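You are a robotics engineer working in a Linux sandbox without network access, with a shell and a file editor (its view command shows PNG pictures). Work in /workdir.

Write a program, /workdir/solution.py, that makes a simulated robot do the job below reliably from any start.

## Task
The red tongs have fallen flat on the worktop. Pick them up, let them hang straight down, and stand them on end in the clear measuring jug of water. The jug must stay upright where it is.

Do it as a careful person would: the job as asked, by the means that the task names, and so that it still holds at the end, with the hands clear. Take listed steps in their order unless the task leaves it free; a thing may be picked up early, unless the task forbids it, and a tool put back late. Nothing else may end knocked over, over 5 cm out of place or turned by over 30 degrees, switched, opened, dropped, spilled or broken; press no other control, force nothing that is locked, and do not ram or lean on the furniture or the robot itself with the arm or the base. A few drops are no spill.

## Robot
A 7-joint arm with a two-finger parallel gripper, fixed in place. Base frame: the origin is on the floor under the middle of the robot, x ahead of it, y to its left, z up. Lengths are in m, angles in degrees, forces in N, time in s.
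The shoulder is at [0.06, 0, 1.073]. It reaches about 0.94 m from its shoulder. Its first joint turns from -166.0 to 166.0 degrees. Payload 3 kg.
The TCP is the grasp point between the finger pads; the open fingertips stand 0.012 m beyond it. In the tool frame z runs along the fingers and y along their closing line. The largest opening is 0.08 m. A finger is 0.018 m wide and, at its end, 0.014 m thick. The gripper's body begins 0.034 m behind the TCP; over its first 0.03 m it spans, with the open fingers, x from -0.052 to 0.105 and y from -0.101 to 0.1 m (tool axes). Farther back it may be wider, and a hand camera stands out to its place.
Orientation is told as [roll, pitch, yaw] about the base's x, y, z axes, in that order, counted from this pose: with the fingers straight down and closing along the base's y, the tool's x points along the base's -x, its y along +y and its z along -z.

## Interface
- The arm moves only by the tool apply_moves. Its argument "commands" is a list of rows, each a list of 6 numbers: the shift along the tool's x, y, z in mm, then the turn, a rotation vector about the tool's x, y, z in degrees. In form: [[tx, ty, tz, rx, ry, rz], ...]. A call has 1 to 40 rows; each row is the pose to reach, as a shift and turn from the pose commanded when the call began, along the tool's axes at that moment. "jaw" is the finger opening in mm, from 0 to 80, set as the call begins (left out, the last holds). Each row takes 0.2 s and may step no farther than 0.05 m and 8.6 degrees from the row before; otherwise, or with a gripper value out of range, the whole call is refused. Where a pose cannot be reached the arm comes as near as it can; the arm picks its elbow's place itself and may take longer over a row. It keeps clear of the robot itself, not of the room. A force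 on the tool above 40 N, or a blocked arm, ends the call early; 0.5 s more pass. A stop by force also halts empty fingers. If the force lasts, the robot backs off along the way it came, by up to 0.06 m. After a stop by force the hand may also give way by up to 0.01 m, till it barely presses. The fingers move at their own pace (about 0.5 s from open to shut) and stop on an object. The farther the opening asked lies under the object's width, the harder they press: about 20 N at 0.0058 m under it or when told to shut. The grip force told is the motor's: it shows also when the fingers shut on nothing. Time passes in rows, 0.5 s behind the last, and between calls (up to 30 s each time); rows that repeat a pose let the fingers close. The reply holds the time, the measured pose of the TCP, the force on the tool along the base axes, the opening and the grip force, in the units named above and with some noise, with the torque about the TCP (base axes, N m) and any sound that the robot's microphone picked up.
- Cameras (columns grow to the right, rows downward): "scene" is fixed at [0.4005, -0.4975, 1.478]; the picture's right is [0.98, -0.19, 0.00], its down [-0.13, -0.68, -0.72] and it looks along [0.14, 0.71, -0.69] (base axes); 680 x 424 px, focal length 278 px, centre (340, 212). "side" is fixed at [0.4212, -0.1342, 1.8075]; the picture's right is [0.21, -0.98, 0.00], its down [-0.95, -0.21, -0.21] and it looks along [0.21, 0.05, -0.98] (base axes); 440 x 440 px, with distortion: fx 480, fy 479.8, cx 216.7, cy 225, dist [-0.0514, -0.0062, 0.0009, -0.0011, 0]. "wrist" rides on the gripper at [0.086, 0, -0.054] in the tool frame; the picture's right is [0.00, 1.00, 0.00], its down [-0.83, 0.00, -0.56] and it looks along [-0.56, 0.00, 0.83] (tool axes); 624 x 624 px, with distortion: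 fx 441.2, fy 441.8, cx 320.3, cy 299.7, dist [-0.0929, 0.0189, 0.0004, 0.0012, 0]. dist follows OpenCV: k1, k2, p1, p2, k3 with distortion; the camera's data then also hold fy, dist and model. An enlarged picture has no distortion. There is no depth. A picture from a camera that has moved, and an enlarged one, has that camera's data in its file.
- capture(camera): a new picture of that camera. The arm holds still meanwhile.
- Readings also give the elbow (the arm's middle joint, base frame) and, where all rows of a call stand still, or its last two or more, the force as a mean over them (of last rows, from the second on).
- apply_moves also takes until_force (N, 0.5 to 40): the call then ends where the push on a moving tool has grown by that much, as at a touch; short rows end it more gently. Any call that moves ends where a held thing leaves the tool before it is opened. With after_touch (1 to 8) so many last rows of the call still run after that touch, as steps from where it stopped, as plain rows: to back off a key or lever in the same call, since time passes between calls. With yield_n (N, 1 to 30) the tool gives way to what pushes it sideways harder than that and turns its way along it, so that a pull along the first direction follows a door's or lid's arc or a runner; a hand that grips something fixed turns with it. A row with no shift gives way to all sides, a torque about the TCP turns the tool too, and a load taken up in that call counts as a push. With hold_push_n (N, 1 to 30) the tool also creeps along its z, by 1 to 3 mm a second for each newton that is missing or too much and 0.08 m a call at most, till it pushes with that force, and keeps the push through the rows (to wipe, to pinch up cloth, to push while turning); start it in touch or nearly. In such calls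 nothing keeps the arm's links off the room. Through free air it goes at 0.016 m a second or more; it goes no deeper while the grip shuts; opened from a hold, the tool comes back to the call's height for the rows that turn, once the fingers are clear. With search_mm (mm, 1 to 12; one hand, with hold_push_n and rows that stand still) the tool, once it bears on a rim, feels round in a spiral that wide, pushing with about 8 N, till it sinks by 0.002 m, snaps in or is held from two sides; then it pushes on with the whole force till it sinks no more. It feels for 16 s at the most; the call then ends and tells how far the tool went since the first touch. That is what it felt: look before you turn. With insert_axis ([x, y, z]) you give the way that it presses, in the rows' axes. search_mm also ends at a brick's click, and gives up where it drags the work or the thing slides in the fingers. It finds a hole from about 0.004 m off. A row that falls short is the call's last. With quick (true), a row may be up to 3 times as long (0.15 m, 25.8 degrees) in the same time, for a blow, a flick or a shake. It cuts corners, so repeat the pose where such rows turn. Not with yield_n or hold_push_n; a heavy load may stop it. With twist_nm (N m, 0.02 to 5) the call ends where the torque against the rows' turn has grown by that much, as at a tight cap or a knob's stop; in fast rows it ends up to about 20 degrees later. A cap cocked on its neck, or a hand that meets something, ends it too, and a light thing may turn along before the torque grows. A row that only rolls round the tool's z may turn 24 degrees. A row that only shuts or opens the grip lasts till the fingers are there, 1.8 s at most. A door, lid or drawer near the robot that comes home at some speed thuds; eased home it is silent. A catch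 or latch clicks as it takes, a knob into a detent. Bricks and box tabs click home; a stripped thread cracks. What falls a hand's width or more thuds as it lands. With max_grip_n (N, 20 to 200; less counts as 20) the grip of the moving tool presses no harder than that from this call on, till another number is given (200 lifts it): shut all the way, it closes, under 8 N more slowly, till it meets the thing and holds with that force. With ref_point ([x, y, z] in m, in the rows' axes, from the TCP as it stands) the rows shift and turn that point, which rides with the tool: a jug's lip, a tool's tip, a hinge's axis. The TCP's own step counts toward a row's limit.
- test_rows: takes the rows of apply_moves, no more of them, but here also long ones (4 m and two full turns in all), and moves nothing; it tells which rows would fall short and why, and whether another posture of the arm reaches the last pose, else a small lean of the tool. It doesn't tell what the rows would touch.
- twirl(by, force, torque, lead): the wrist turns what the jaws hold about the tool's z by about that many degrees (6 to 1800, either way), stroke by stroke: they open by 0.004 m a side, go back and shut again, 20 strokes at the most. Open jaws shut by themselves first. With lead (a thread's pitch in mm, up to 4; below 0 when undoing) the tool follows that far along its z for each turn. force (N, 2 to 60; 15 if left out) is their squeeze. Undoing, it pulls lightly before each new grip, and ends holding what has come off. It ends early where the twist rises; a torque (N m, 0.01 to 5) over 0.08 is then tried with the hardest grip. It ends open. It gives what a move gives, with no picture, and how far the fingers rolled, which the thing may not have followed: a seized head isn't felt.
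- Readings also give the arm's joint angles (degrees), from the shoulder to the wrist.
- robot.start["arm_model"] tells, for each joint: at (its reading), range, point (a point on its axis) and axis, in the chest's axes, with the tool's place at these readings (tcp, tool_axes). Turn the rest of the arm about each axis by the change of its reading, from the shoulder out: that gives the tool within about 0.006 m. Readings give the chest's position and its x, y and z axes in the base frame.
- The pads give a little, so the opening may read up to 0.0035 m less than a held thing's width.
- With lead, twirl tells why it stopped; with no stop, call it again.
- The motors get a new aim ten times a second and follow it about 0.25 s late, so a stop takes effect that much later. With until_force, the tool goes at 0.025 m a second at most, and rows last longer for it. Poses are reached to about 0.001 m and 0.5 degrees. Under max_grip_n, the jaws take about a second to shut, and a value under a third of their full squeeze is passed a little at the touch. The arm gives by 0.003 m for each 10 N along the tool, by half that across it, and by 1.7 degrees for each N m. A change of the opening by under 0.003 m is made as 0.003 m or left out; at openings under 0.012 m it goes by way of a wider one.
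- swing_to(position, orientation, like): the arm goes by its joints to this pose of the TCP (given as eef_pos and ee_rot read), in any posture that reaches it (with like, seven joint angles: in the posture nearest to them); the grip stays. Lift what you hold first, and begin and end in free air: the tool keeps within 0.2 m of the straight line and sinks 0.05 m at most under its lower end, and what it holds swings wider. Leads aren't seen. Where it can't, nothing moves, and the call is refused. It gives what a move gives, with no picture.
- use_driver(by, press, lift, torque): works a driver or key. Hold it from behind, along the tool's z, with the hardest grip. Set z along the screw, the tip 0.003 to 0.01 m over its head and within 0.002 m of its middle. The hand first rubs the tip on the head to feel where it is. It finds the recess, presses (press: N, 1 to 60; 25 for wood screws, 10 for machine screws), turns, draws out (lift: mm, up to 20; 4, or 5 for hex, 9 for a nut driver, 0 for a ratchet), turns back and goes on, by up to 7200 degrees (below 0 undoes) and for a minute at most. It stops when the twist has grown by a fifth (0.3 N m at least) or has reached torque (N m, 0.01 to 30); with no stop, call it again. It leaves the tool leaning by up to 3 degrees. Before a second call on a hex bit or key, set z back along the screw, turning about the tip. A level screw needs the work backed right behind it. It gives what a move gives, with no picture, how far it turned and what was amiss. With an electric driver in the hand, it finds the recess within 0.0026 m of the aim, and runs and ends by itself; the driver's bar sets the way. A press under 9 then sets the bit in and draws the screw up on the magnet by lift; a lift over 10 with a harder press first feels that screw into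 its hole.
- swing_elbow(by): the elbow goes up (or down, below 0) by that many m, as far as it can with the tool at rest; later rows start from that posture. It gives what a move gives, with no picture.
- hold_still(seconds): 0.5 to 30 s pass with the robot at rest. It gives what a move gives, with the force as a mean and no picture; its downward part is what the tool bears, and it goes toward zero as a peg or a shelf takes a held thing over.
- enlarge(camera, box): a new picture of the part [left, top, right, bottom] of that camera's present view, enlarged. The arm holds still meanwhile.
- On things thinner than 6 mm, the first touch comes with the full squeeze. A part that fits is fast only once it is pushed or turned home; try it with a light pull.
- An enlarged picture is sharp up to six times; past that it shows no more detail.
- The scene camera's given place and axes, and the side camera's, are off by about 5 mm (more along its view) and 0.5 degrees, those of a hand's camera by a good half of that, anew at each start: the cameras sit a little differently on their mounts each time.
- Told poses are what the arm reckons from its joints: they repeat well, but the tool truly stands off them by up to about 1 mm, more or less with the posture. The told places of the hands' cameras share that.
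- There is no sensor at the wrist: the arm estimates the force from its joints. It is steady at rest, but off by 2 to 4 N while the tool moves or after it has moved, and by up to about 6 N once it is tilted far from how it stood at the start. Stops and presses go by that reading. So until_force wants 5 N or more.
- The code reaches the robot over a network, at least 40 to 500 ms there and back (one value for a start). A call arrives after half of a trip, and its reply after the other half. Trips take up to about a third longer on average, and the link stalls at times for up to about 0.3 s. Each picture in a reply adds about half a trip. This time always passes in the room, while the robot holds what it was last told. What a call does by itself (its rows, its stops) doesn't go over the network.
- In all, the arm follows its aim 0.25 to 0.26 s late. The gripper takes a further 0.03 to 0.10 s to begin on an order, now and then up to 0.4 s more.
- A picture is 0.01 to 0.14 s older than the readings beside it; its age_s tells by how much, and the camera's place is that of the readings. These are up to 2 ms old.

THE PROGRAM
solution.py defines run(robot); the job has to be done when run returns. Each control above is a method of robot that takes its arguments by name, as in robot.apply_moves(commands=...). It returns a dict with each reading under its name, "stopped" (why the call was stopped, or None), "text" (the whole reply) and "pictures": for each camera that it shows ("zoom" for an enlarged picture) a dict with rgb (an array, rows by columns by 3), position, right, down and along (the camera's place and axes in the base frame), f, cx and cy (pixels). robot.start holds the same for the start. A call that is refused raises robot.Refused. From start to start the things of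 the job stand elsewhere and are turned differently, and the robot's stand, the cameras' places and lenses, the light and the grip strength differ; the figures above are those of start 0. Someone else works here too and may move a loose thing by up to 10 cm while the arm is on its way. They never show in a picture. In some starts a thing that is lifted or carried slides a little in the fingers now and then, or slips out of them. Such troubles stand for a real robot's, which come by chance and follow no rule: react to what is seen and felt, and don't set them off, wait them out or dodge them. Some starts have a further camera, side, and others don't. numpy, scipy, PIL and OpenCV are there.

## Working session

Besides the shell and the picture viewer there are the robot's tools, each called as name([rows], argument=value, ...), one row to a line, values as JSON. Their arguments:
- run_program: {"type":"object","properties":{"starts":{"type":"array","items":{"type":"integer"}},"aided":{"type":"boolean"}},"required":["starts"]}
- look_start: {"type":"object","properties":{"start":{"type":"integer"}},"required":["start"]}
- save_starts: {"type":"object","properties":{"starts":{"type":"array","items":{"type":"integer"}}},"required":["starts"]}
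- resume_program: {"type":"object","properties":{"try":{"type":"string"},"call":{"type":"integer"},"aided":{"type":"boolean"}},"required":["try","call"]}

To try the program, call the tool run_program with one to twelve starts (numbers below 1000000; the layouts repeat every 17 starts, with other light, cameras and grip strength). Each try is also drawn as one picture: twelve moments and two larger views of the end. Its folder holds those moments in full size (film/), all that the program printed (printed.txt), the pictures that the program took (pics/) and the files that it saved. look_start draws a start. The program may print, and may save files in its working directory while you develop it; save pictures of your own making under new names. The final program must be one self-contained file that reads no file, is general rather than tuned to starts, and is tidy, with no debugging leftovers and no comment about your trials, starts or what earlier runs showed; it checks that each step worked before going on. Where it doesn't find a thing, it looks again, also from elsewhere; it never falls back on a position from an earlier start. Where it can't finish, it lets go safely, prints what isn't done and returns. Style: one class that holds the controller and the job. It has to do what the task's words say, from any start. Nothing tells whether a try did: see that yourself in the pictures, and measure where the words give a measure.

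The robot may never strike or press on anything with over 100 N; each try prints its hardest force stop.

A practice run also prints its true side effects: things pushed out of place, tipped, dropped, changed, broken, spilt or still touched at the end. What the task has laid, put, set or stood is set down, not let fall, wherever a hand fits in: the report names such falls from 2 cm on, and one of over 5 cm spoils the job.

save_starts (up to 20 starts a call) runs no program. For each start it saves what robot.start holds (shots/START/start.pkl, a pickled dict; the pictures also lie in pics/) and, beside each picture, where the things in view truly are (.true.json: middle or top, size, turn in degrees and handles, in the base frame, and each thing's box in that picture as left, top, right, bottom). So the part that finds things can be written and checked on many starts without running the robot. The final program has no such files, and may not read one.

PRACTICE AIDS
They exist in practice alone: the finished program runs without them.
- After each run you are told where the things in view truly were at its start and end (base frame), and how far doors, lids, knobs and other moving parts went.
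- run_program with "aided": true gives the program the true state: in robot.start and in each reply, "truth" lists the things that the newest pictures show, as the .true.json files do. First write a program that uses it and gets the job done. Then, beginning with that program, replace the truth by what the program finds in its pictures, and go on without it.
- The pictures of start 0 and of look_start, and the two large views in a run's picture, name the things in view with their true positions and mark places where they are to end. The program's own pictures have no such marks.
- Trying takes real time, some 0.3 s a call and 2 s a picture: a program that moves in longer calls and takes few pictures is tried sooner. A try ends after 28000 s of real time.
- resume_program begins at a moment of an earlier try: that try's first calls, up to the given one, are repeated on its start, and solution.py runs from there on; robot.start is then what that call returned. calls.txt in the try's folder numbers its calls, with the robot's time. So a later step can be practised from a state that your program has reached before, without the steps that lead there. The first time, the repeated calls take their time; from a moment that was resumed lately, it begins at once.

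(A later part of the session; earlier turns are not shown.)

View /workdir/v/a.png

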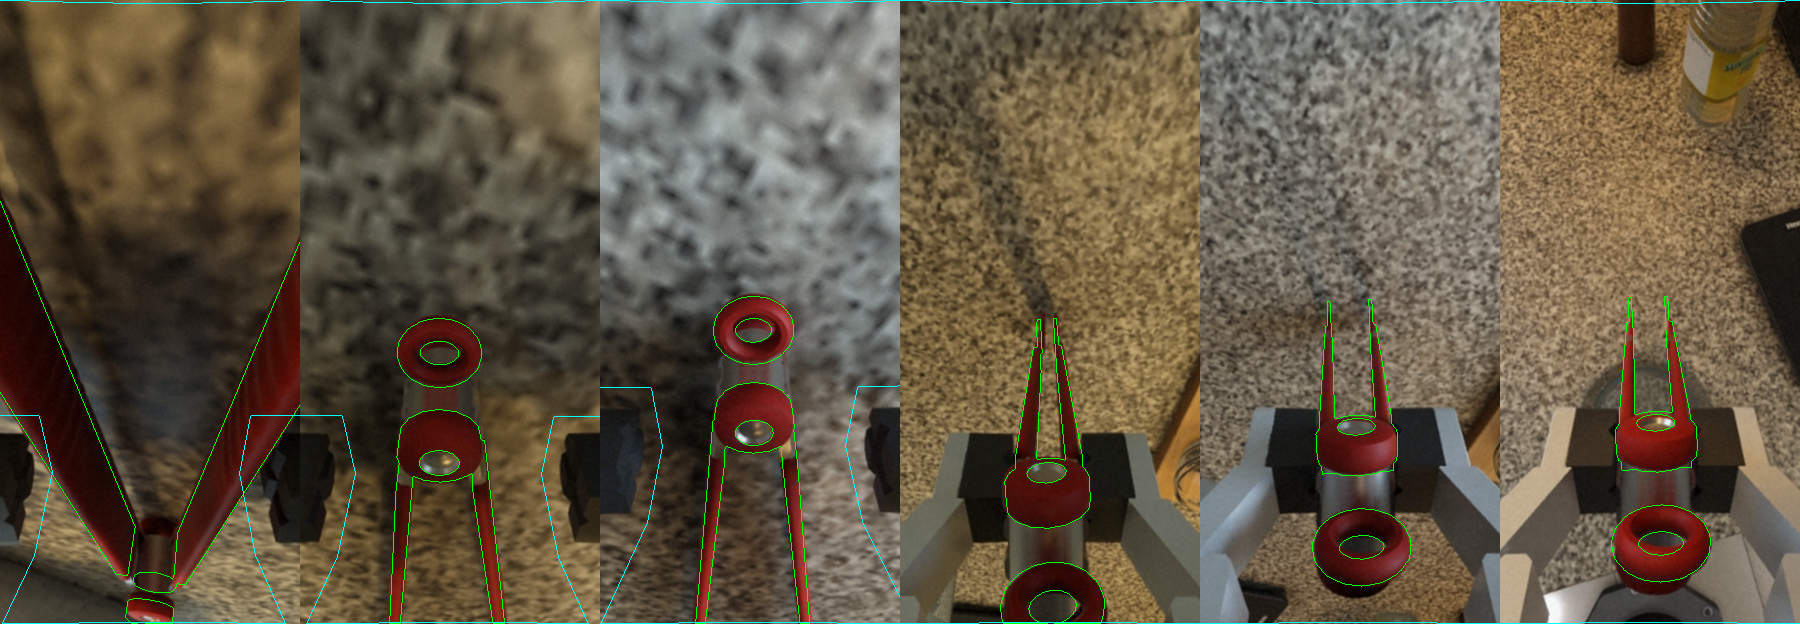

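```bash
cd /workdir && wc -l core.py debug.py && cat core.py
```

```text
  833 core.py
   69 debug.py
  902 total
"""Pick up the red tongs, let them hang straight down and stand them in the jug.

The tongs are pinched lightly by the hinge and raised on their tips, so that they
swing down between the fingers. Everything is found with the wrist camera.

The tongs' frame has its origin in the hinge, x toward the tips, y across the
arms and z along the hinge pin. Lengths are in m, angles in degrees.
"""
import cv2
import numpy as np
from scipy.ndimage import map_coordinates
from scipy.optimize import minimize
from scipy.spatial.transform import Rotation

UP = np.array([0.0, 0.0, 1.0])
FINGERS_DOWN = np.diag([-1.0, 1.0, -1.0])

# The arm: wrist to TCP, the last joint's offset, shoulder to wrist at most.
HAND_LENGTH, WRIST_OFFSET, MAX_SPAN = 0.207, 0.088, 0.70
ROLL_MIDDLE, ROLL_TRAVEL = -45.0, 156.0
# The lowest points of the hand's body and camera, in the tool frame.
HAND_POINTS = np.array([(x, y, -0.034) for x in (-0.04, 0.04) for y in np.linspace(-0.1, 0.1, 5)]
                       + [(0.075, 0, -0.034), (0.105, 0.025, -0.034), (0.105, -0.025, -0.034)])
# The outline of an open fingertip as the wrist camera sees it, in the tool frame.
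FINGERTIP = 0.001 * np.array([
    (9.3, 49.1, 8.9), (9.3, 38.6, 8.8), (7.7, 37.9, 7.8), (6.0, 38.4, 6.6), (3.6, 37.7, 7.4),
    (0.4, 37.4, 6.4), (-1.4, 37.3, 4.0), (-1.9, 37.5, 1.2), (-2.6, 39.2, -0.4), (-5.2, 38.7, -1.0),
    (-6.3, 39.2, -6.6), (-6.5, 47.4, -6.7), (8.9, 47.9, -5.9), (10.0, 48.7, -6.4)])

# The tongs: hinge to tips, half their thickness, each arm's angle when free and when shut.
LENGTH, HALF_THICK, OPEN, SHUT = 0.26, 0.015, 6.2, -0.5
TONGS_POINTS = np.array([(-0.02, 0, 0), (0.05, 0, 0), (0.12, 0, 0), (0.19, 0.03, 0),
                         (0.19, -0.03, 0), (0.26, 0.035, 0), (0.26, -0.035, 0)])
# The pinch: its place along the tongs, its height, the jaws' gap (mm), how far they swing.
PINCH_AT, PINCH_HEIGHT, PINCH_JAW, SWING = 0.0185, 0.025, 17.7, 60.0

# The jug: heights over the worktop, and radii (the last one takes in the handle).
JUG_FLOOR, WATER_LEVEL, JUG_RIM = 0.004, 0.089, 0.145
WATER_RADIUS, RIM_RADIUS, JUG_RADIUS = 0.054, 0.057, 0.115
FINAL_LEAN = 13.0

CLUTTER_HEIGHT = 0.08
MAP_CORNER, MAP_CELL, MAP_SIZE = np.array([-1.1, -1.2]), 0.005, 480
WORK_JAW = 56.0


def turn(axes, angles):
    """Rotation matrices for turns about fixed axes; the angles may be arrays."""
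    angles = np.stack(np.broadcast_arrays(*angles), -1).astype(float)
    flat = Rotation.from_euler(axes, angles.reshape(-1, len(axes)), degrees=True)
    return flat.as_matrix().reshape(angles.shape[:-1] + (3, 3))


def hand(yaw, pitch=0.0):
    """Tool axes with the camera looking toward yaw; pitch raises the camera's side."""
    return turn("yz", (pitch, yaw)) @ FINGERS_DOWN


def heading(angle):
    angle = np.radians(angle)
    return np.stack([np.cos(angle), np.sin(angle), np.zeros_like(angle)], -1)


def bearing(vector):
    return np.degrees(np.arctan2(vector[..., 1], vector[..., 0]))


def wrap(angle):
    return (angle + 180) % 360 - 180


def level_distance(a, b):
    return np.linalg.norm((a - b)[..., :2], axis=-1)


def angle_between(axes_a, axes_b):
    return np.degrees(Rotation.from_matrix(axes_a.T @ axes_b).magnitude())


def place(points, origin, axes):
    """Body points (n, 3) in the base frame, for any array of poses: (..., n, 3)."""
    return origin[..., None, :] + points @ np.swapaxes(axes, -1, -2)


def disc(radius):
    return cv2.getStructuringElement(cv2.MORPH_ELLIPSE, (2 * radius + 1, 2 * radius + 1))


def blur(image, sigma):
    return cv2.GaussianBlur(image, (0, 0), sigma)


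def project(view, points):
    q = (points - view["eye"]) @ view["lens"].T
    return q[..., :2] / np.maximum(q[..., 2:], 0.01)


def sample(image, uv, order=0, outside=0.0):
    rows_and_columns = [uv[..., 1].ravel(), uv[..., 0].ravel()]
    return map_coordinates(image, rows_and_columns, order=order, cval=outside).reshape(uv.shape[:-1])


def remounted(view, shift, twist):
    """The view with its camera shifted, and turned about the TCP (both in tool axes)."""
    position, axes = view["tool"]
    spin = Rotation.from_rotvec(axes @ twist, degrees=True).as_matrix()
    return dict(view, eye=position + spin @ (view["eye"] - position) + axes @ shift, lens=view["lens"] @ spin.T)


def from_above(view, image, height, corner, cell, size):
    """The image laid on a level plane; its columns run along x, its rows along y."""
    plane = np.c_[[cell, 0, 0], [0, cell, 0], np.r_[corner[:2], height] - view["eye"]]
    return cv2.warpPerspective(image, view["lens"] @ plane, (size, size),
                               flags=cv2.INTER_LINEAR | cv2.WARP_INVERSE_MAP)


def arm_offset(along, spread):
    """How far an arm of the tongs stands off their middle line."""
    return 0.0064 + along * np.tan(np.radians(spread))


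SH=dict(w0=.0064,s0=.019,s1=.1593,th=.0024,h=.006,s2=.2077,s3=.2595,hp=.013,tp=.002,curl=.001,ring=-.0127,R=.0062,r=.0021,rc=.0087,rc2=.0072,z0=.0095,z1=.013,z2=.015,hole=.0035)
def draw_tongs(view, hinge, axes, spread, box):
    """The red parts of the tongs as the view would show them inside the box."""
    S=SH
    left, top, width, height = box
    canvas = np.zeros((3 * height, 3 * width), np.uint8)

    def pixels(points):
        uv = np.clip(project(view, place(points, hinge, axes)) - (left, top), -2000, 2000)
        return np.int32(np.round((3 * uv + 1) * 16))

    def fill(points, shade=255):
        cv2.fillConvexPoly(canvas, cv2.convexHull(pixels(points)), shade, cv2.LINE_8, 4)

    sleeve = [(S['s0'], S['th'], S['h'],0), (S['s1'], S['th'], S['h'],0)]
    paddle = [(S['s2']+u*(S['s3']-S['s2']), S['tp']*(1-.5*b), S['hp']*hh,b*S['curl']) for u,hh,b in [(0,.45,0),(.25,.85,0),(.55,1,0),(.85,.7,.5),(1,.2,1)]]
    for side in (1, -1):
        for sections in (sleeve, paddle):
            fill(np.array([(x, side * (arm_offset(x, spread)-.0064+S['w0']-c) + i * y, j * z)
                           for x, y, z, c in sections for i in (1, -1) for j in (1, -1)]))
    circle = heading(np.arange(0.0, 360, 22.5))
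    ring = (S['ring'], 0, 0) + S['R'] * circle
    tube = np.linalg.norm(view["lens"][0] - view["lens"][0] @ view["lens"][2] * view["lens"][2]) * 6 * S['r'] / max(0.03, (hinge+axes[:,0]*S['ring'] - view["eye"]) @ view["lens"][2])
    cv2.polylines(canvas, [pixels(ring)], True, 255, max(1, round(tube)), cv2.LINE_8, 4)
    out = UP * np.sign((view["eye"] - hinge) @ axes[:, 2])
    fill(np.concatenate([r * circle + z * out for r, z in ((S['rc'], S['z0']), (S['rc'], S['z1']), (S['rc2'], S['z2']))]))
    fill(S['hole'] * circle + S['z2'] * out, 0)
    return cv2.resize(canvas, (width, height), interpolation=cv2.INTER_AREA) / np.float32(255)


def probe_tongs(views, hinges, axes, spread):
    """A quick score, about 0 to 1, for many poses of the tongs at once."""
    def on_arms(stations):
        return np.array([(x, side * arm_offset(x, spread), 0) for x in stations for side in (1, -1)])
    red = place(on_arms([-0.01, 0.025, 0.05, 0.075, 0.1, 0.125, 0.153, 0.214, 0.235, 0.254]), hinges, axes)
    plain = place(on_arms([-0.04, 0.173, 0.195, 0.275]), hinges, axes)
    return np.mean([sample(v["strips"], project(v, red), outside=0.3).mean(-1)
                    - 0.5 * sample(v["red"], project(v, plain)).mean(-1) for v in views], 0)


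def fit_tongs(views, hinge, axes, spread, freedom):
    """Refine a pose of the tongs; returns hinge, axes and how well it matches (0 to 1).

    freedom: the likely error of the shift along and the turn about each axis, and of spread.
    """
    patches = []
    for view in views:
        drawn = draw_tongs(view, hinge, axes, spread, (0, 0) + view["red"].shape[::-1])
        weight = cv2.dilate(np.float32(drawn > 0), np.ones((61, 61))) * view["seen"]
        left, top, width, height = box = cv2.boundingRect(np.uint8(weight > 0))
        if (drawn * weight).sum() > 200:
            part = np.s_[top:top + height, left:left + width]
            patches.append((view, box, weight[part], view["red"][part] * weight[part]))
    if not patches:
        return hinge, axes, spread, 0.0

    def pose(x):
        return hinge + axes @ x[:3], axes @ Rotation.from_rotvec(x[3:6], degrees=True).as_matrix()

    def drawing(x, sigma):
        return np.concatenate([blur(draw_tongs(view, *pose(x), spread + x[6], box) * weight, sigma).ravel()
                               for view, box, weight, _ in patches])

    free = np.flatnonzero(freedom)
    prior = np.diag(4 / np.array(freedom)[free] ** 2)
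    steps = np.diag([0.0007, 0.0007, 0.0007, 2.0, 0.3, 0.3, 0.15])[free]
    x = np.zeros(7)
    for sigma in (9, 7, 5, 3, 2, 1, 1):
        shown = np.concatenate([blur(red, sigma).ravel() for *_, red in patches])
        slopes = np.array([(drawing(x + s, sigma) - drawing(x - s, sigma)) / (2 * s.sum()) for s in steps], float)
        x[free] -= np.linalg.solve(slopes @ slopes.T + prior, slopes @ (drawing(x, sigma) - shown) + prior @ x[free])
    drawn = drawing(x, 1)
    return *pose(x), spread + x[6], float(drawn @ shown / np.sqrt((drawn @ drawn) * (shown @ shown) + 1))


class TongsJob:
    """The controller and the job."""

    def __init__(self, robot):
        self.robot = robot
        self.reading = robot.start
        self.sync()
        self.shoulder = np.add(robot.start["chest position"], robot.start["arm_model"]["point"][0])
        self.mount = []               # corrections of the wrist camera's told pose
        self.top = None               # the worktop's height
        self.room = self.gap = None   # maps: distance to the bare worktop's end, and to things on it
        self.jug = None               # the middle of the jug's foot
        self.tongs = None             # hinge and axes, as last seen
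        self.grip = None              # the same in the tool frame, while they hang in the fingers

    # ------------------------------------------------------------------ moving

    def sync(self):
        self.position = np.array(self.reading["eef_pos"], float)
        self.axes = turn("xyz", self.reading["ee_rot"]) @ FINGERS_DOWN

    def follow(self, poses, step=0.04, **options):
        """Move the TCP through poses on straight lines. False if it was stopped or fell short."""
        rows, (position, axes) = [], (self.position, self.axes)
        for goal, goal_axes in poses:
            twist = Rotation.from_matrix(axes.T @ goal_axes).as_rotvec(degrees=True)
            count = int(np.ceil(max(np.linalg.norm(goal - position) / step, np.linalg.norm(twist) / 7.5, 1)))
            rows += [(position + (goal - position) * t, axes @ Rotation.from_rotvec(twist * t, degrees=True).as_matrix())
                     for t in np.arange(1, count + 1) / count]
            position, axes = goal, goal_axes
        for batch in np.array_split(np.arange(len(rows)), -(-len(rows) // 22)):
            commands = [np.r_[1000 * self.axes.T @ (rows[i][0] - self.position),
                              Rotation.from_matrix(self.axes.T @ rows[i][1]).as_rotvec(degrees=True)].tolist()
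                        for i in batch]
            self.reading = self.robot.apply_moves(commands=commands, **options)
            self.position, self.axes = rows[batch[-1]]
            if self.reading["stopped"] or np.linalg.norm(self.position - self.reading["eef_pos"]) > 0.008:
                self.sync()
                return False
        return True

    def go(self, position, axes=None, **options):
        return self.follow([(position, self.axes if axes is None else axes)], **options)

    def rest(self, rows=2, **options):
        return self.follow([(self.position, self.axes)] * rows, **options)

    def set_jaw(self, millimetres):
        self.rest(4, jaw=float(millimetres))

    def holds(self):
        return 0.005 < self.reading["opening"] < 0.04 and self.reading["grip_force"] > 2

    def azimuth(self, point):
        return bearing(point - self.shoulder)

    def posture(self, position, axes):
        """The distance from shoulder to wrist and the last joint's angle, for poses of the TCP."""
        x, y, z = np.moveaxis(np.einsum("...ji,...j->...i", axes, self.shoulder - position), -1, 0)
        roll = wrap(-np.degrees(np.arctan2(y, x)) - ROLL_MIDDLE) + ROLL_MIDDLE
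        return np.hypot(np.hypot(x, y) - WRIST_OFFSET, z + HAND_LENGTH), roll

    def strain(self, position, axes, margin=0.0):
        """How far poses lie beyond the arm's reach or the wrist's range; 5 degrees count as 1 cm."""
        span, roll = self.posture(position, axes)
        return np.maximum(0, margin + np.maximum(span - MAX_SPAN, 0.002 * (abs(roll - ROLL_MIDDLE) - ROLL_TRAVEL)))

    def drawn_in(self, position, axes):
        """The pose, moved level toward the shoulder until it is in reach."""
        inward = -0.004 * heading(self.azimuth(position))
        while self.posture(position, axes)[0] > MAX_SPAN + 0.004 and level_distance(position, self.shoulder) > 0.4:
            position = position + inward
        return position, axes

    def vertical(self, position, axes, start, end):
        """Poses over position from one height to another, kept in reach."""
        heights = np.linspace(start, end, int(abs(end - start) / 0.035) + 2)
        return [self.drawn_in(np.r_[position[:2], z], axes) for z in heights]

    def rise(self, height):
        if self.position[2] < height - 0.005:
            self.follow(self.vertical(self.position, self.axes, self.position[2], height)[1:])

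    def travel(self, position, axes):
        """Take the empty hand to a pose high over the worktop."""
        self.rise(position[2])
        position, axes = self.drawn_in(position, axes)
        joints = self.reading["joint angles"]
        roll = float(self.posture(position, axes)[1])
        if abs(roll - joints[6]) < 25 and abs(joints[2]) < 15 and level_distance(position, self.position) < 0.3:
            return self.go(position, axes)
        orientation = Rotation.from_matrix(axes @ FINGERS_DOWN).as_euler("xyz", degrees=True)
        try:
            self.reading = self.robot.swing_to(position=position.tolist(), orientation=orientation.tolist(),
                                               like=[float(self.azimuth(position)), 10, 0, 90, 0, 60, roll])
        except self.robot.Refused:
            return self.go(position, axes)
        self.sync()
        return self.go(position, axes)

    def back_off(self):
        """Open the fingers and draw them straight back."""
        self.grip = None
        self.set_jaw(WORK_JAW)
        self.go(*self.drawn_in(self.position - 0.07 * self.axes[:, 2], self.axes), step=0.02)

    # ------------------------------------------------------------------ seeing

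    def look(self):
        """A picture from the wrist camera, free of distortion, with its colour maps."""
        self.rest(1)
        picture = self.robot.capture(camera="wrist")["pictures"]["wrist"]
        height, width = picture["rgb"].shape[:2]
        lens = np.array([[picture["f"], 0, picture["cx"]],
< truncated lines 315-546 >
...s, SHUT) - 2 * abs(along - 0.012) - 2 * abs(off)).argmax()
        hinge, axes, _, match = fit_tongs([view], hinges[i], axes[i], SHUT, (0.01, 0.002, 0.005, 3, 5, 2, 3))
        if match < 0.6:
            return False
        self.grip = tool.T @ (hinge - position), tool.T @ axes
        return True

    # ---------------------------------------------------------------- planning

    @staticmethod
    def middle(pose):
        return pose[0] + 0.12 * pose[1][:, 0]

    @staticmethod
    def on_map(grid, points):
        return sample(grid, (points[..., :2] - MAP_CORNER) / MAP_CELL, outside=-1.0)

    def crowding(self, points, margin=0.0):
        """How far the worst of a body's points (..., n, 3) reaches into the jug's or other things' room."""
        height = points[..., 2] - self.top
        jug = (JUG_RADIUS + 0.01 + margin - level_distance(points, self.jug)) * (height < JUG_RIM + 0.015)
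        others = (margin - self.on_map(self.gap, points)) * (height < CLUTTER_HEIGHT)
        return np.maximum(0, np.maximum(3 * jug, others).max(-1))

    def hand_trouble(self, position, axes, margin=0.0):
        return 3 * self.strain(position, axes, margin) + self.crowding(place(HAND_POINTS, position, axes), margin)

    def swing_point(self, hinge, yaw, angle):
        """Where the pinch is when the tongs are raised by angle on their tips."""
        lever, angle = LENGTH - PINCH_AT - 0.013, np.radians(angle)
        along = PINCH_AT + lever * (1 - np.cos(angle))
        return hinge * (1, 1, 0) + along * heading(yaw) + (self.top + PINCH_HEIGHT + lever * np.sin(angle)) * UP

    def swing_trouble(self, hinge, yaw, margin=0.0):
        """Zero for places where flat tongs can be pinched and raised on their tips."""
        axes = hand(yaw)
        trouble = 3 * self.strain(self.swing_point(hinge, yaw, 0) + 0.05 * UP, axes, margin)
        for angle in (0, 15, 30, SWING + 5):
            trouble = np.maximum(trouble, self.hand_trouble(self.swing_point(hinge, yaw, angle), axes, margin))
        points = place(TONGS_POINTS, hinge, turn("z", (yaw,)))
        overhang = np.maximum(0, 0.025 + 2 * margin - self.on_map(self.room, points[..., 1:, :]).min(-1))
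        return trouble + overhang + self.crowding(points, margin)

    def plan_shift(self):
        """A grasp, and the nearest good place to lay the tongs: (along, tool axes, their new pose)."""
        hinge, axes = self.tongs
        yaw = bearing(axes[:, 0])
        dx, dy, spin = np.mgrid[-0.24:0.25:0.02, -0.24:0.25:0.02, -180:181:10].reshape(3, -1)
        middles = self.middle(self.tongs) * (1, 1, 0) + np.c_[dx, dy, 0 * dx + self.top + HALF_THICK]
        hinges = middles - 0.12 * heading(yaw + spin)
        room = np.minimum(self.on_map(self.room, middles), self.on_map(self.room, hinges + 0.22 * heading(yaw + spin)))
        cost = (20 * self.swing_trouble(hinges, yaw + spin, 0.012) + 0.5 * np.hypot(dx, dy) + 0.0005 * abs(spin)
                - 1.5 * np.minimum(room, 0.12))
        best = np.argsort(cost)[:2500]
        hinges, spin, cost = hinges[best], spin[best], cost[best]
        outward = heading(self.azimuth(self.middle(self.tongs)))
        plans = []
        for along in (0.05, 0.08, 0.11):
            for flip in (0, 180):
                for lean in (0, 12, 24):
                    tool = Rotation.from_rotvec(lean * np.cross(outward, UP), degrees=True).as_matrix()
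                    tool = tool @ self.face_up(axes) @ hand(flip)
                    start = self.grasp_point(along, tool)
                    ends = hinges + along * heading(yaw + spin) + (start - hinge - along * axes[:, 0])
                    roll = self.posture(start, tool)[1] - spin + wrap(self.azimuth(ends) - self.azimuth(start))
                    total = (cost + 20 * self.hand_trouble(start, tool, 0.005) + 0.003 * lean + abs(along - 0.08)
                             + 0.1 * np.maximum(0, abs(roll - ROLL_MIDDLE) - ROLL_TRAVEL))
                    for t, lift in ((0, 0.04), (0.2, 0.03), (0.4, 0.03), (0.6, 0.03), (0.8, 0.03), (1, 0.04), (1, 0)):
                        position, spun = start + t * (ends - start) + lift * UP, turn("z", (t * spin,))
                        points = place(TONGS_POINTS - (along, 0, 0), position, spun @ axes)
                        total = total + 5 * (self.hand_trouble(position, spun @ tool) + self.crowding(points))
                    i = total.argmin()
                    plans.append((total[i], along, tool, hinges[i], spin[i]))
        return min(plans, key=lambda plan: plan[0])[1:]

    @staticmethod
    def face_up(axes):
        """The tongs look the same from both faces: their axes with z upward."""
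        return axes if axes[2, 2] >= 0 else axes * (1, -1, -1)

    def grasp_point(self, along, tool):
        """The TCP for a firm grasp of lying tongs, high enough for the lower fingertip."""
        hinge, axes = self.tongs
        point = hinge + along * axes[:, 0]
        lowest = self.top + 0.003 + abs(tool[2]) @ (0.009, WORK_JAW / 2000 + 0.005, 0.012)
        return np.r_[point[:2], max(point[2], lowest)]

    def hanging(self, tips, lean=0.0):
        """The hand's pose that has the held tongs hang to a point, leaning toward the robot by lean."""
        axes = turn("yz", (90 + lean, self.azimuth(tips) + 180))
        tool = axes @ self.grip[1].T
        return tips - LENGTH * axes[:, 0] - tool @ self.grip[0], tool

    def hanging_in_reach(self, tips, least=0.0):
        """The same with the least lean that the reach allows; in the jug, clear of its rim."""
        depth = max(0.0, self.top + JUG_RIM - tips[2]) if level_distance(tips, self.jug) < RIM_RADIUS else 0.0
        for lean in np.arange(least, 40):
            outward = max(0.0, depth * np.tan(np.radians(lean)) - (RIM_RADIUS - 0.024))
            outward -= 0.008 * least / FINAL_LEAN
            pose = self.hanging(tips + outward * heading(self.azimuth(tips)), lean)
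            if self.posture(*pose)[0] < MAX_SPAN + 0.004:
                break
        return pose

    def held(self):
        """Hinge and axes of the held tongs."""
        return self.position + self.axes @ self.grip[0], self.axes @ self.grip[1]

    def tips(self):
        hinge, axes = self.held()
        return hinge + LENGTH * axes[:, 0]

    def in_jug(self):
        hinge, axes = self.tongs
        tips = hinge + LENGTH * axes[:, 0]
        return level_distance(tips, self.jug) < 0.045 and tips[2] < self.top + 0.03 and axes[2, 0] < -0.8

    # ------------------------------------------------------------------- steps

    def reach_down(self, grasp):
        """Bring the open fingers around lying tongs, looking again on the way; grasp() gives the pose."""
        position, axes = grasp()
        self.set_jaw(WORK_JAW)
        self.travel(np.r_[position[:2], self.top + 0.32], axes)
        for height, tolerance in ((0.16, 0.012), (0.055, 0.006), (0.0, 0.003)):
            position, axes = grasp()
            path = self.vertical(position, axes, self.position[2], position[2] + height)
            guard = {"until_force": 9} if height < 0.1 else {}
            if not (self.follow(path, **guard) and self.tongs_stayed(tolerance)):
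                return False
        return self.go(*grasp())

    def shift_tongs(self):
        """Lay the tongs where there is room and reach to raise them."""
        along, tool, new_hinge, spin = self.plan_shift()
        first = self.tongs[1]
        new_axes = turn("z", (bearing(first[:, 0]) + spin,))

        def grasp():
            axes = turn("z", (bearing(self.tongs[1][:, 0]) - bearing(first[:, 0]),)) @ tool
            return self.grasp_point(along, axes), axes

        if self.reach_down(grasp):
            self.set_jaw(0)
            self.rest()
            hinge, axes = self.tongs[0], self.face_up(self.tongs[1])
            start, start_axes = self.position, self.axes
            end_axes = new_axes @ axes.T @ start_axes
            end = new_hinge + new_axes @ axes.T @ (start - hinge) + 0.002 * UP
            path = [self.drawn_in(start + t * (end - start) + 0.03 * UP, turn("z", (t * spin,)) @ start_axes)
                    for t in np.linspace(0, 1, 6)] + [(end + 0.015 * UP, end_axes)]
            if self.holds() and self.follow(path, step=0.02) and self.holds():
                self.go(end, end_axes, step=0.006, until_force=8)
                self.tongs = new_hinge, new_axes
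            elif self.holds():
                self.go(np.r_[self.position[:2], end[2]], step=0.006, until_force=8)
        self.back_off()

    def raise_tongs(self):
        """Pinch the tongs by the hinge, raise them on their tips so that they swing down, and grip."""
        def grasp():
            yaw = bearing(self.tongs[1][:, 0])
            return self.swing_point(self.tongs[0], yaw, 0), hand(yaw)

        if not self.reach_down(grasp):
            return False
        self.set_jaw(PINCH_JAW)
        hinge, yaw = self.tongs[0], bearing(self.tongs[1][:, 0])
        arc = [(self.swing_point(hinge, yaw, angle), self.axes) for angle in np.arange(4, SWING + 1, 4)]
        if not (self.holds() and self.follow(arc) and self.holds()):
            return False
        self.set_jaw(0)
        self.rest()
        return self.holds()

    def turn_hand(self):
        """Turn the hand, with the tips just over the worktop, until its camera faces away from the robot."""
        self.go(*self.drawn_in(self.position + max(0.0, self.top + 0.025 - self.tips()[2]) * UP, self.axes), step=0.01)
        if self.posture(self.position, self.axes)[1] < -140:
            return self.holds()
        pivot = (self.position + self.tips()) / 2
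        shifts = np.mgrid[-0.2:0.21:0.02, -0.2:0.21:0.02, 0:1].reshape(3, -1).T
        roll = self.posture(self.position, self.axes)[1]
        spin = roll + 165 + wrap(self.azimuth(pivot + shifts) - self.azimuth(self.position))
        stations = np.array([(x, 0, 0) for x in (0.14, 0.2, LENGTH)])
        cost, paths = 0.5 * np.linalg.norm(shifts, axis=1), []
        for t in np.linspace(0, 1, 13)[1:]:
            spun = turn("z", (t * spin,))
            position = pivot + min(1, 3 * t) * shifts + spun @ (self.position - pivot)
            axes = spun @ self.axes
            points = place(place(stations, *self.grip), position, axes)
            room = self.on_map(self.room, points).min(-1)
            cost = cost + 10 * self.strain(position, axes) + 3 * self.crowding(points, 0.02) - 0.15 * np.minimum(room, 0.1)
            paths.append((position, axes))
        best = cost.argmin()
        return self.follow([(position[best], axes[best]) for position, axes in paths], step=0.025) and self.holds()

    def hang_straight(self):
        """Tilt the hand about the tips until the tongs are seen to hang straight down."""
        for _ in range(3):
            if not (self.go(*self.hanging_in_reach(self.tips()), step=0.02) and self.measure_grip()):
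                return False
            if angle_between(self.hanging_in_reach(self.tips())[1], self.axes) < 3:
                return True
        return False

    def carry_to(self, point):
        """Lift the tips over the rim's height and take them across to a point."""
        start, end = self.tips(), np.r_[point[:2], self.top + JUG_RIM + 0.03]
        lifted = np.r_[start[:2], end[2]]
        tips = np.r_[np.linspace(start, lifted, int(abs(end[2] - start[2]) / 0.02) + 2)[1:],
                     np.linspace(lifted, end, int(level_distance(start, end) / 0.025) + 2)[1:]]
        return self.follow([self.hanging_in_reach(p) for p in tips], step=0.03) and self.holds()

    def jug_stayed(self):
        """Look at the jug under the tips and note its place. False if it is not where it was."""
        point, score = self.spot_jug(self.look(), self.jug, 0.16)
        if score < 0.48:
            return None
        before, self.jug = self.jug, point
        return level_distance(point, before) < 0.005

    def lower_into_jug(self):
        """Lower the tips to the jug's floor, and lean the tongs to just short of the rim."""
        floor, rim = self.top + JUG_FLOOR, self.top + JUG_RIM

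        def pose(height):
            lean = np.interp(height, (floor + 0.008, floor + 0.06), (FINAL_LEAN, 0))
            return self.hanging_in_reach(np.r_[self.jug[:2], height], lean)

        if not (self.follow([pose(rim + 0.025), pose(rim - 0.025)], step=0.01, until_force=8)
                and self.measure_grip() and self.jug_stayed()):
            return False
        if not self.follow([pose(z) for z in np.linspace(rim - 0.03, floor + 0.008, 12)], until_force=8):
            return False
        if not self.follow([pose(floor - 0.005)], step=0.002, until_force=5):
            self.go(self.position + 0.001 * UP)
        return self.holds() and self.measure_grip() and self.tips()[2] < floor + 0.012

    def stand_in_jug(self):
        """Take the gripped tongs into the jug. True when they rest on its floor, ready to be let go."""
        hung = False
        for _ in range(8):
            if not (self.measure_grip() or self.measure_grip()):
                return False
            hung = hung or (self.turn_hand() and self.measure_grip() and self.hang_straight())
            if not (hung and self.carry_to(self.jug)):
                continue
            stayed = self.jug_stayed()
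            if stayed is None:
                if self.carry_to(self.jug - 0.09 * heading(self.azimuth(self.jug))):
                    self.jug_stayed()
            elif stayed and self.measure_grip() and self.lower_into_jug():
                return True
        return False

    def let_go(self):
        """Let the tongs open and settle before the fingers leave them."""
        self.set_jaw(1000 * self.reading["opening"] + 5)
        self.set_jaw(30)
        self.back_off()

    def run(self):
        if not (self.survey() or self.survey(0.8, everywhere=True)):
            print("Not done: I can't find the tongs and the jug.")
            return
        for _ in range(14):
            hinge, axes = self.tongs
            near = self.middle(self.tongs)
            if self.in_jug():
                print("The tongs stand in the jug.")
                return
            if abs(axes[2, 2]) < 0.8:
                print("odd pose")
                return
            if abs(axes[2, 2]) < 0.995 or self.swing_trouble(hinge, bearing(axes[:, 0])) > 0.002:
                self.shift_tongs()
                near = self.middle(self.tongs)
            elif self.raise_tongs() and self.stand_in_jug():
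                self.let_go()
                near = self.jug
            else:
                near = self.position
                self.back_off()
            if not (self.find_tongs(near) or self.survey() or self.survey(0.8, everywhere=True)):
                print("Not done: I have lost sight of the tongs or the jug.")
                return
        print("Not done: the tongs don't stand in the jug.")


def run(robot):
    TongsJob(robot).run()
```

```bash
cd /workdir && cat debug.py fake.py rep.py data.py t6.py t7.py; ls runs
```

```text
# ---- development logging
import pickle, time, traceback
_log=open('log.txt','w'); _views=[]; _depth=[0]
def L(*a): _log.write('  '*_depth[0]+' '.join(str(x) for x in a)+'\n'); _log.flush()
def _f(x,n=3): return '['+' '.join(f'{v:.{n}f}' for v in np.ravel(x))+']'
class _Proxy:
    def __init__(s,r): s._r=r; s.start=r.start; s.Refused=r.Refused; s.truth={}; s.n=0; s.note(r.start)
    def note(s,r):
        for t in r.get('truth') or []:
            if 'centre' in t and t['name'] in('tongs','measuring jug'):
                o=s.truth.get(t['name'])
                if o and t['name']!='tongs' and np.linalg.norm(np.subtract(o['centre'],t['centre']))>0.0015: L('!!JUG moved',o['centre'],t['centre'],t['tilt'])
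                s.truth[t['name']]=t
    def __getattr__(s,k):
        f=getattr(s._r,k)
        def g(**kw):
            s.n+=1
            try: r=f(**kw)
            except s.Refused as e: L('!!REFUSED',k,e); raise
            s.note(r)
            if r.get('stopped'): L('!!STOP',s.n,k,r['stopped'][:90],_f(r['eef_pos']),'F',_f(r['contact_force'],1),'o',r['opening'],kw.get('until_force'))
            return r
        return g
def _state(j):
    r=j.reading; t=j.robot.truth.get('tongs')
    return f"#{j.robot.n} t{r['clock']:.0f} o{1000*r['opening']:.1f} g{r['grip_force']:.0f} p{_f(r['eef_pos'])} q{_f(np.array(r['joint angles'])[[2,3,4,6]],0)}"+(f" T{_f(t['centre'])} y{t['yaw']:.0f} tl{t['tilt']} z{t['foot_top_z'][0]}" if t else '')
def _pose(p): return 'None' if p is None else f"h{_f(p[0],4)} e1{_f(p[1][:,0],2)} e3z{p[1][2,2]:.2f} yaw{bearing(p[1][:,0]):.1f}"
def _wrap(name,extra=None):
    f=getattr(TongsJob,name)
    def g(j,*a,**k):
        _depth[0]+=1
        try: r=f(j,*a,**k)
        finally: _depth[0]-=1
        L(name,r if isinstance(r,(bool,np.bool_,type(None))) else '',extra(j,r) if extra else '',_state(j)); return r
    setattr(TongsJob,name,g)
def _grip(j,r):
    if j.grip is None: return ''
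    h,A=j.grip; return f"a{np.degrees(np.arctan2(A[2,0],-A[0,0])):.1f} s{-1000*h@A[:,0]:.1f} off{-1000*h@A[:,2]:.1f} y{1000*h[1]:.1f} side{np.degrees(A[1,0]):.1f} tips{_f(j.tips())} tilt{np.degrees(np.arccos(min(1,-j.held()[1][2,0]))):.1f}"
_wrap('survey',lambda j,r:f"top{j.top} jug{j.jug}")
for n in('find_tongs','tongs_stayed'): _wrap(n,lambda j,r:_pose(j.tongs))
_wrap('measure_grip',_grip); _wrap('jug_stayed',lambda j,r:_f(j.jug))
_wrap('plan_shift',lambda j,r:f"along{r[0]} tz{r[1][2,2]:.2f} to{_f(r[2])} spin{r[3]}")
for n in('reach_down','shift_tongs','raise_tongs','turn_hand','hang_straight','carry_to','lower_into_jug','stand_in_jug','let_go','back_off','set_jaw','topple','take_upright','lay_down','touch_floor'):
    if hasattr(TongsJob,n): _wrap(n)
_fit=fit_tongs
def fit_tongs(*a):
    r=_fit(*a); L(f'fit {r[2]:.2f} e1z{r[1][2,0]:.2f} e3z{r[1][2,2]:.2f}'); return r
_spot=TongsJob.spot_jug
def _sj(j,*a):
    r=_spot(j,*a)
    if r[1]>0.45 or a[2]<0.2: L('jug?',_f(r[0][:2]),round(float(r[1]),2))
    return r
TongsJob.spot_jug=_sj
_follow=TongsJob.follow
def _fo(j,poses,*a,**k):
    r=_follow(j,poses,*a,**k)
    if not r and not j.reading['stopped']: L('!!SHORT',_f(poses[-1][0]),_state(j),j.reading['joint angles'],[l for l in j.reading['text'].split('\n') if 'row' in l])
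    return r
TongsJob.follow=_fo
_look=TongsJob.look
def _lk(j):
    v=_look(j); _views.append(dict(n=j.robot.n,reading={k:j.reading[k] for k in('eef_pos','ee_rot','opening','grip_force')},mount=list(j.mount),top=j.top,jug=j.jug,truth=dict(j.robot.truth)))
    pickle.dump(_views,open('views.pkl','wb')); return v
TongsJob.look=_lk
def run(robot):
    try: TongsJob(_Proxy(robot)).run()
    except Exception: L(traceback.format_exc()); raise
import numpy as np, pickle
import core
from core import *
from scipy.spatial.transform import Rotation
class Fake:
    def __init__(s,n): s.start=pickle.load(open(f'shots/{n%17}/start.pkl','rb'))
    def capture(s,camera): return {'pictures':{'wrist':s.pic}}
def mkview(job,c):
    job.robot.pic=c['pic']; job.reading=dict(job.reading,eef_pos=c['p'],ee_rot=Rotation.from_matrix(c['R']@FINGERS_DOWN).as_euler('xyz',degrees=True),opening=c['opening'])
    job.rest=lambda *a,**k:True
    return core.TongsJob.look(job)
import pickle,glob,numpy as np,cv2
from cam import loadpic
from fake import *
def views(run):
    V=pickle.load(open(f'runs/{run}/views.pkl','rb')); files=sorted(glob.glob(f'runs/{run}/pics/*_wrist.png'))[1:]
    return V,files
def replay(run,n):
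    V,files=views(run); i=min(range(len(V)),key=lambda i:abs(V[i]['n']-n)); d=V[i]
    job=TongsJob(Fake(int(run.split('start')[1]))); job.mount=d['mount']; job.top=d['top']; job.jug=d['jug']
    job.robot.pic=loadpic(files[i]); job.reading=dict(job.reading,**d['reading']); job.sync(); job.rest=lambda *a,**k:True
    v=job.look(); v['rgb']=np.clip(np.exp(v['log'])-12,0,255).astype(np.uint8); job.look=lambda:v
    return job,v,d
def overlay(v,*poses):
    im=v['rgb'][:,:,::-1].copy()
    for h,A,sp in poses:
        s=(draw_tongs(v,h,A,sp,(0,0,624,624))>0.5).astype(np.uint8)
        cv2.drawContours(im,cv2.findContours(s,cv2.RETR_LIST,1)[0],-1,(0,255,0),1)
    cv2.drawContours(im,cv2.findContours((v['seen']>0).astype(np.uint8),cv2.RETR_LIST,1)[0],-1,(255,255,0),1)
    return im
import glob,pickle,numpy as np
from mosaic import load
from lib2 import unit,UP
def surveys():
    ds=sorted(glob.glob('runs/01[234]_start*'),key=lambda d:int(d.split('start')[1]))
    for d in ds:
        cs=load(d); T={}
        for c in cs: T.update(c['truth'])
        t=T['tongs']; j=T.get('measuring jug')
        dd=unit(t['yaw']); l=np.cross(UP,dd); h=np.array(t['centre'])-0.127*dd-0.0145*l*(1 if t['tilt']<90 else -1)
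        jc=np.array(j['centre'])-0.015*unit(j['yaw'])
        yield int(d.split('start')[1]),cs,h,t['yaw'],jc,j['yaw'],d
from data import *
from fake import *
import time
ims=[]
for n,cs,h,yaw,jc,jy,d in surveys():
    job=TongsJob(Fake(n)); t0=time.time()
    vs=[mkview(job,c) for c in cs][::-1]
    job.calibrate(vs); job.measure_height(vs); job.map_worktop(vs); t1=time.time()
    job.jug,sc=max((job.spot_jug(v,v['eye'],0.35) for v in vs),key=lambda f:f[1])
    T=[(job.spot_tongs([v]),v) for v in vs]; t2=time.time()
    T=[(t,v) for t,v in T if t]; job.tongs=min(T,key=lambda f:level_distance(job.middle(f[0]),f[1]['eye']))[0]
    hinge,axes=job.tongs; tr=job.swing_trouble(hinge,bearing(axes[:,0]))
    im=np.dstack([(job.room>0)*120+(job.gap>0)*60]*3).astype(np.uint8); im=cv2.resize(im,None,fx=2,fy=2,interpolation=0)
    px=lambda p:tuple(np.int32((p[:2]-MAP_CORNER)/MAP_CELL*2))
    def draw(h,A,col):
        for s in (1,-1): cv2.line(im,px(h),px(h+A@[.26,.035*s,0]),col,1)
    draw(hinge,axes,(0,0,255)); cv2.circle(im,px(job.jug),23,(255,100,0),2); cv2.circle(im,px(job.shoulder),300,(0,100,100),1)
    msg=''
    if tr>0.002:
        along,tool,nh,spin=job.plan_shift(); draw(nh,turn('z',(bearing(axes[:,0])+spin,)),(0,160,0))
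        g=job.grasp_point(along,tool)
        for q in place(HAND_POINTS,g,tool): cv2.circle(im,px(q),1,(255,0,255),-1)
        msg=f'along {along} lean {np.degrees(np.arccos(min(1,-tool[2,2]))):.0f} spin {spin} gtr {job.hand_trouble(g,tool):.3f} left {job.swing_trouble(nh,bearing(axes[:,0])+spin,0.012):.3f}'
    print(n,round(job.top,4),np.round(job.mount[-1][1],2),round(t1-t0,1),np.round((job.jug-jc)[:2]*1000),round(sc,2),[int(np.linalg.norm(t[0]-h)*1000) for t,v in T],f'tr {tr:.3f}',msg)
    ims.append(im[300:860,440:900][::-1])
ims.append(ims[0]*0)
cv2.imwrite('v/b.png',cv2.resize(np.vstack([np.hstack(ims[i:i+6]) for i in (0,6,12)]),None,fx=.55,fy=.55,interpolation=cv2.INTER_AREA))
from rep import *
import core
SH=core.SH
D=[]
for run,ns in(('015_start7',(33,52,55,58,79,82,85)),('015_start2',(32,51,54,57))):
    for n in ns:
        job,v,d=replay(run,n); t=d['truth']['tongs']; A=turn('z',(t['yaw'],)); h=np.array(t['centre'])-0.1277*A[:,0]-0.0145*A[:,1]
        D.append([v,h,A,OPEN,(.02,.02,.001,0,0,5,0),h])
for run,n,sp,al in(('015_start7',92,-.3,.014),('015_start7',110,-.3,.014),('015_start2',64,2.3,.007),('015_start2',75,2.3,.007)):
    job,v,d=replay(run,n); v['seen']=v['frame']; p,R=v['tool']; A=R@FINGERS_DOWN@turn('y',(60,))
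    D.append([v,p-al*A[:,0],A,sp,(.01,.002,.005,3,5,2,3),None])
keys=list(SH)
for it in range(7):
    ms=[]
    for d in D: d[1],d[2],d[3],m=fit_tongs([d[0]],*d[1:5]); ms.append(m)
    B=[cv2.boundingRect((cv2.dilate(draw_tongs(*d[:4],(0,0,624,624)),np.ones((15,15)))>0).astype(np.uint8)) for d in D]
    def res(): return np.concatenate([blur((draw_tongs(*d[:4],b)-d[0]['red'][b[1]:b[1]+b[3],b[0]:b[0]+b[2]])*d[0]['seen'][b[1]:b[1]+b[3],b[0]:b[0]+b[2]],1.5).ravel() for d,b in zip(D,B)])
    r=res(); J=[]
    for k in keys:
        SH[k]+=.0003; a=res(); SH[k]-=.0006; J.append((a-res())/2); SH[k]+=.0003
    J=np.array(J,float); x=-np.linalg.solve(J@J.T+np.eye(len(keys))*10,J@r)
    for k,xx in zip(keys,x): SH[k]=round(float(SH[k]+xx*.0003),4)
print(r@r,np.round(ms,2),SH)
for d in D:
    if d[5] is not None: print(np.round(d[2].T@(d[1]-d[5])*1000,1),end=' ')
    else:
        p,R=d[0]['tool']; A=R.T@d[2]; h=R.T@(d[1]-p); print('\na',np.degrees(np.arctan2(A[2,0],-A[0,0])).round(1),np.round(-A.T@h*1000,1),round(d[3],1),np.round(d[1]+.26*d[2][:,0],3),end='')
cv2.imwrite('v/a.png',np.hstack([overlay(d[0],d[1:4])[:,170:470] for d in [D[i] for i in (3,6,10,11,13,14)]]))
002_start0
003_start0
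004_start0
005_start0
005_start13
005_start17
005_start3
006_start11
006_start4
007_start0
007_start11
007_start15
007_start16
007_start3
008_start0
008_start15
008_start17
008_start20
008_start28
008_start3
009_start17
009_start20
009_start3
010_start16
010_start17
010_start7
011_start16
011_start17
011_start24
011_start33
011_start7
012_start1
012_start12
012_start4
013_start0
013_start10
013_start11
013_start13
013_start14
013_start2
013_start3
013_start5
013_start6
013_start7
013_start8
013_start9
014_start15
014_start16
015_start2
015_start7
```

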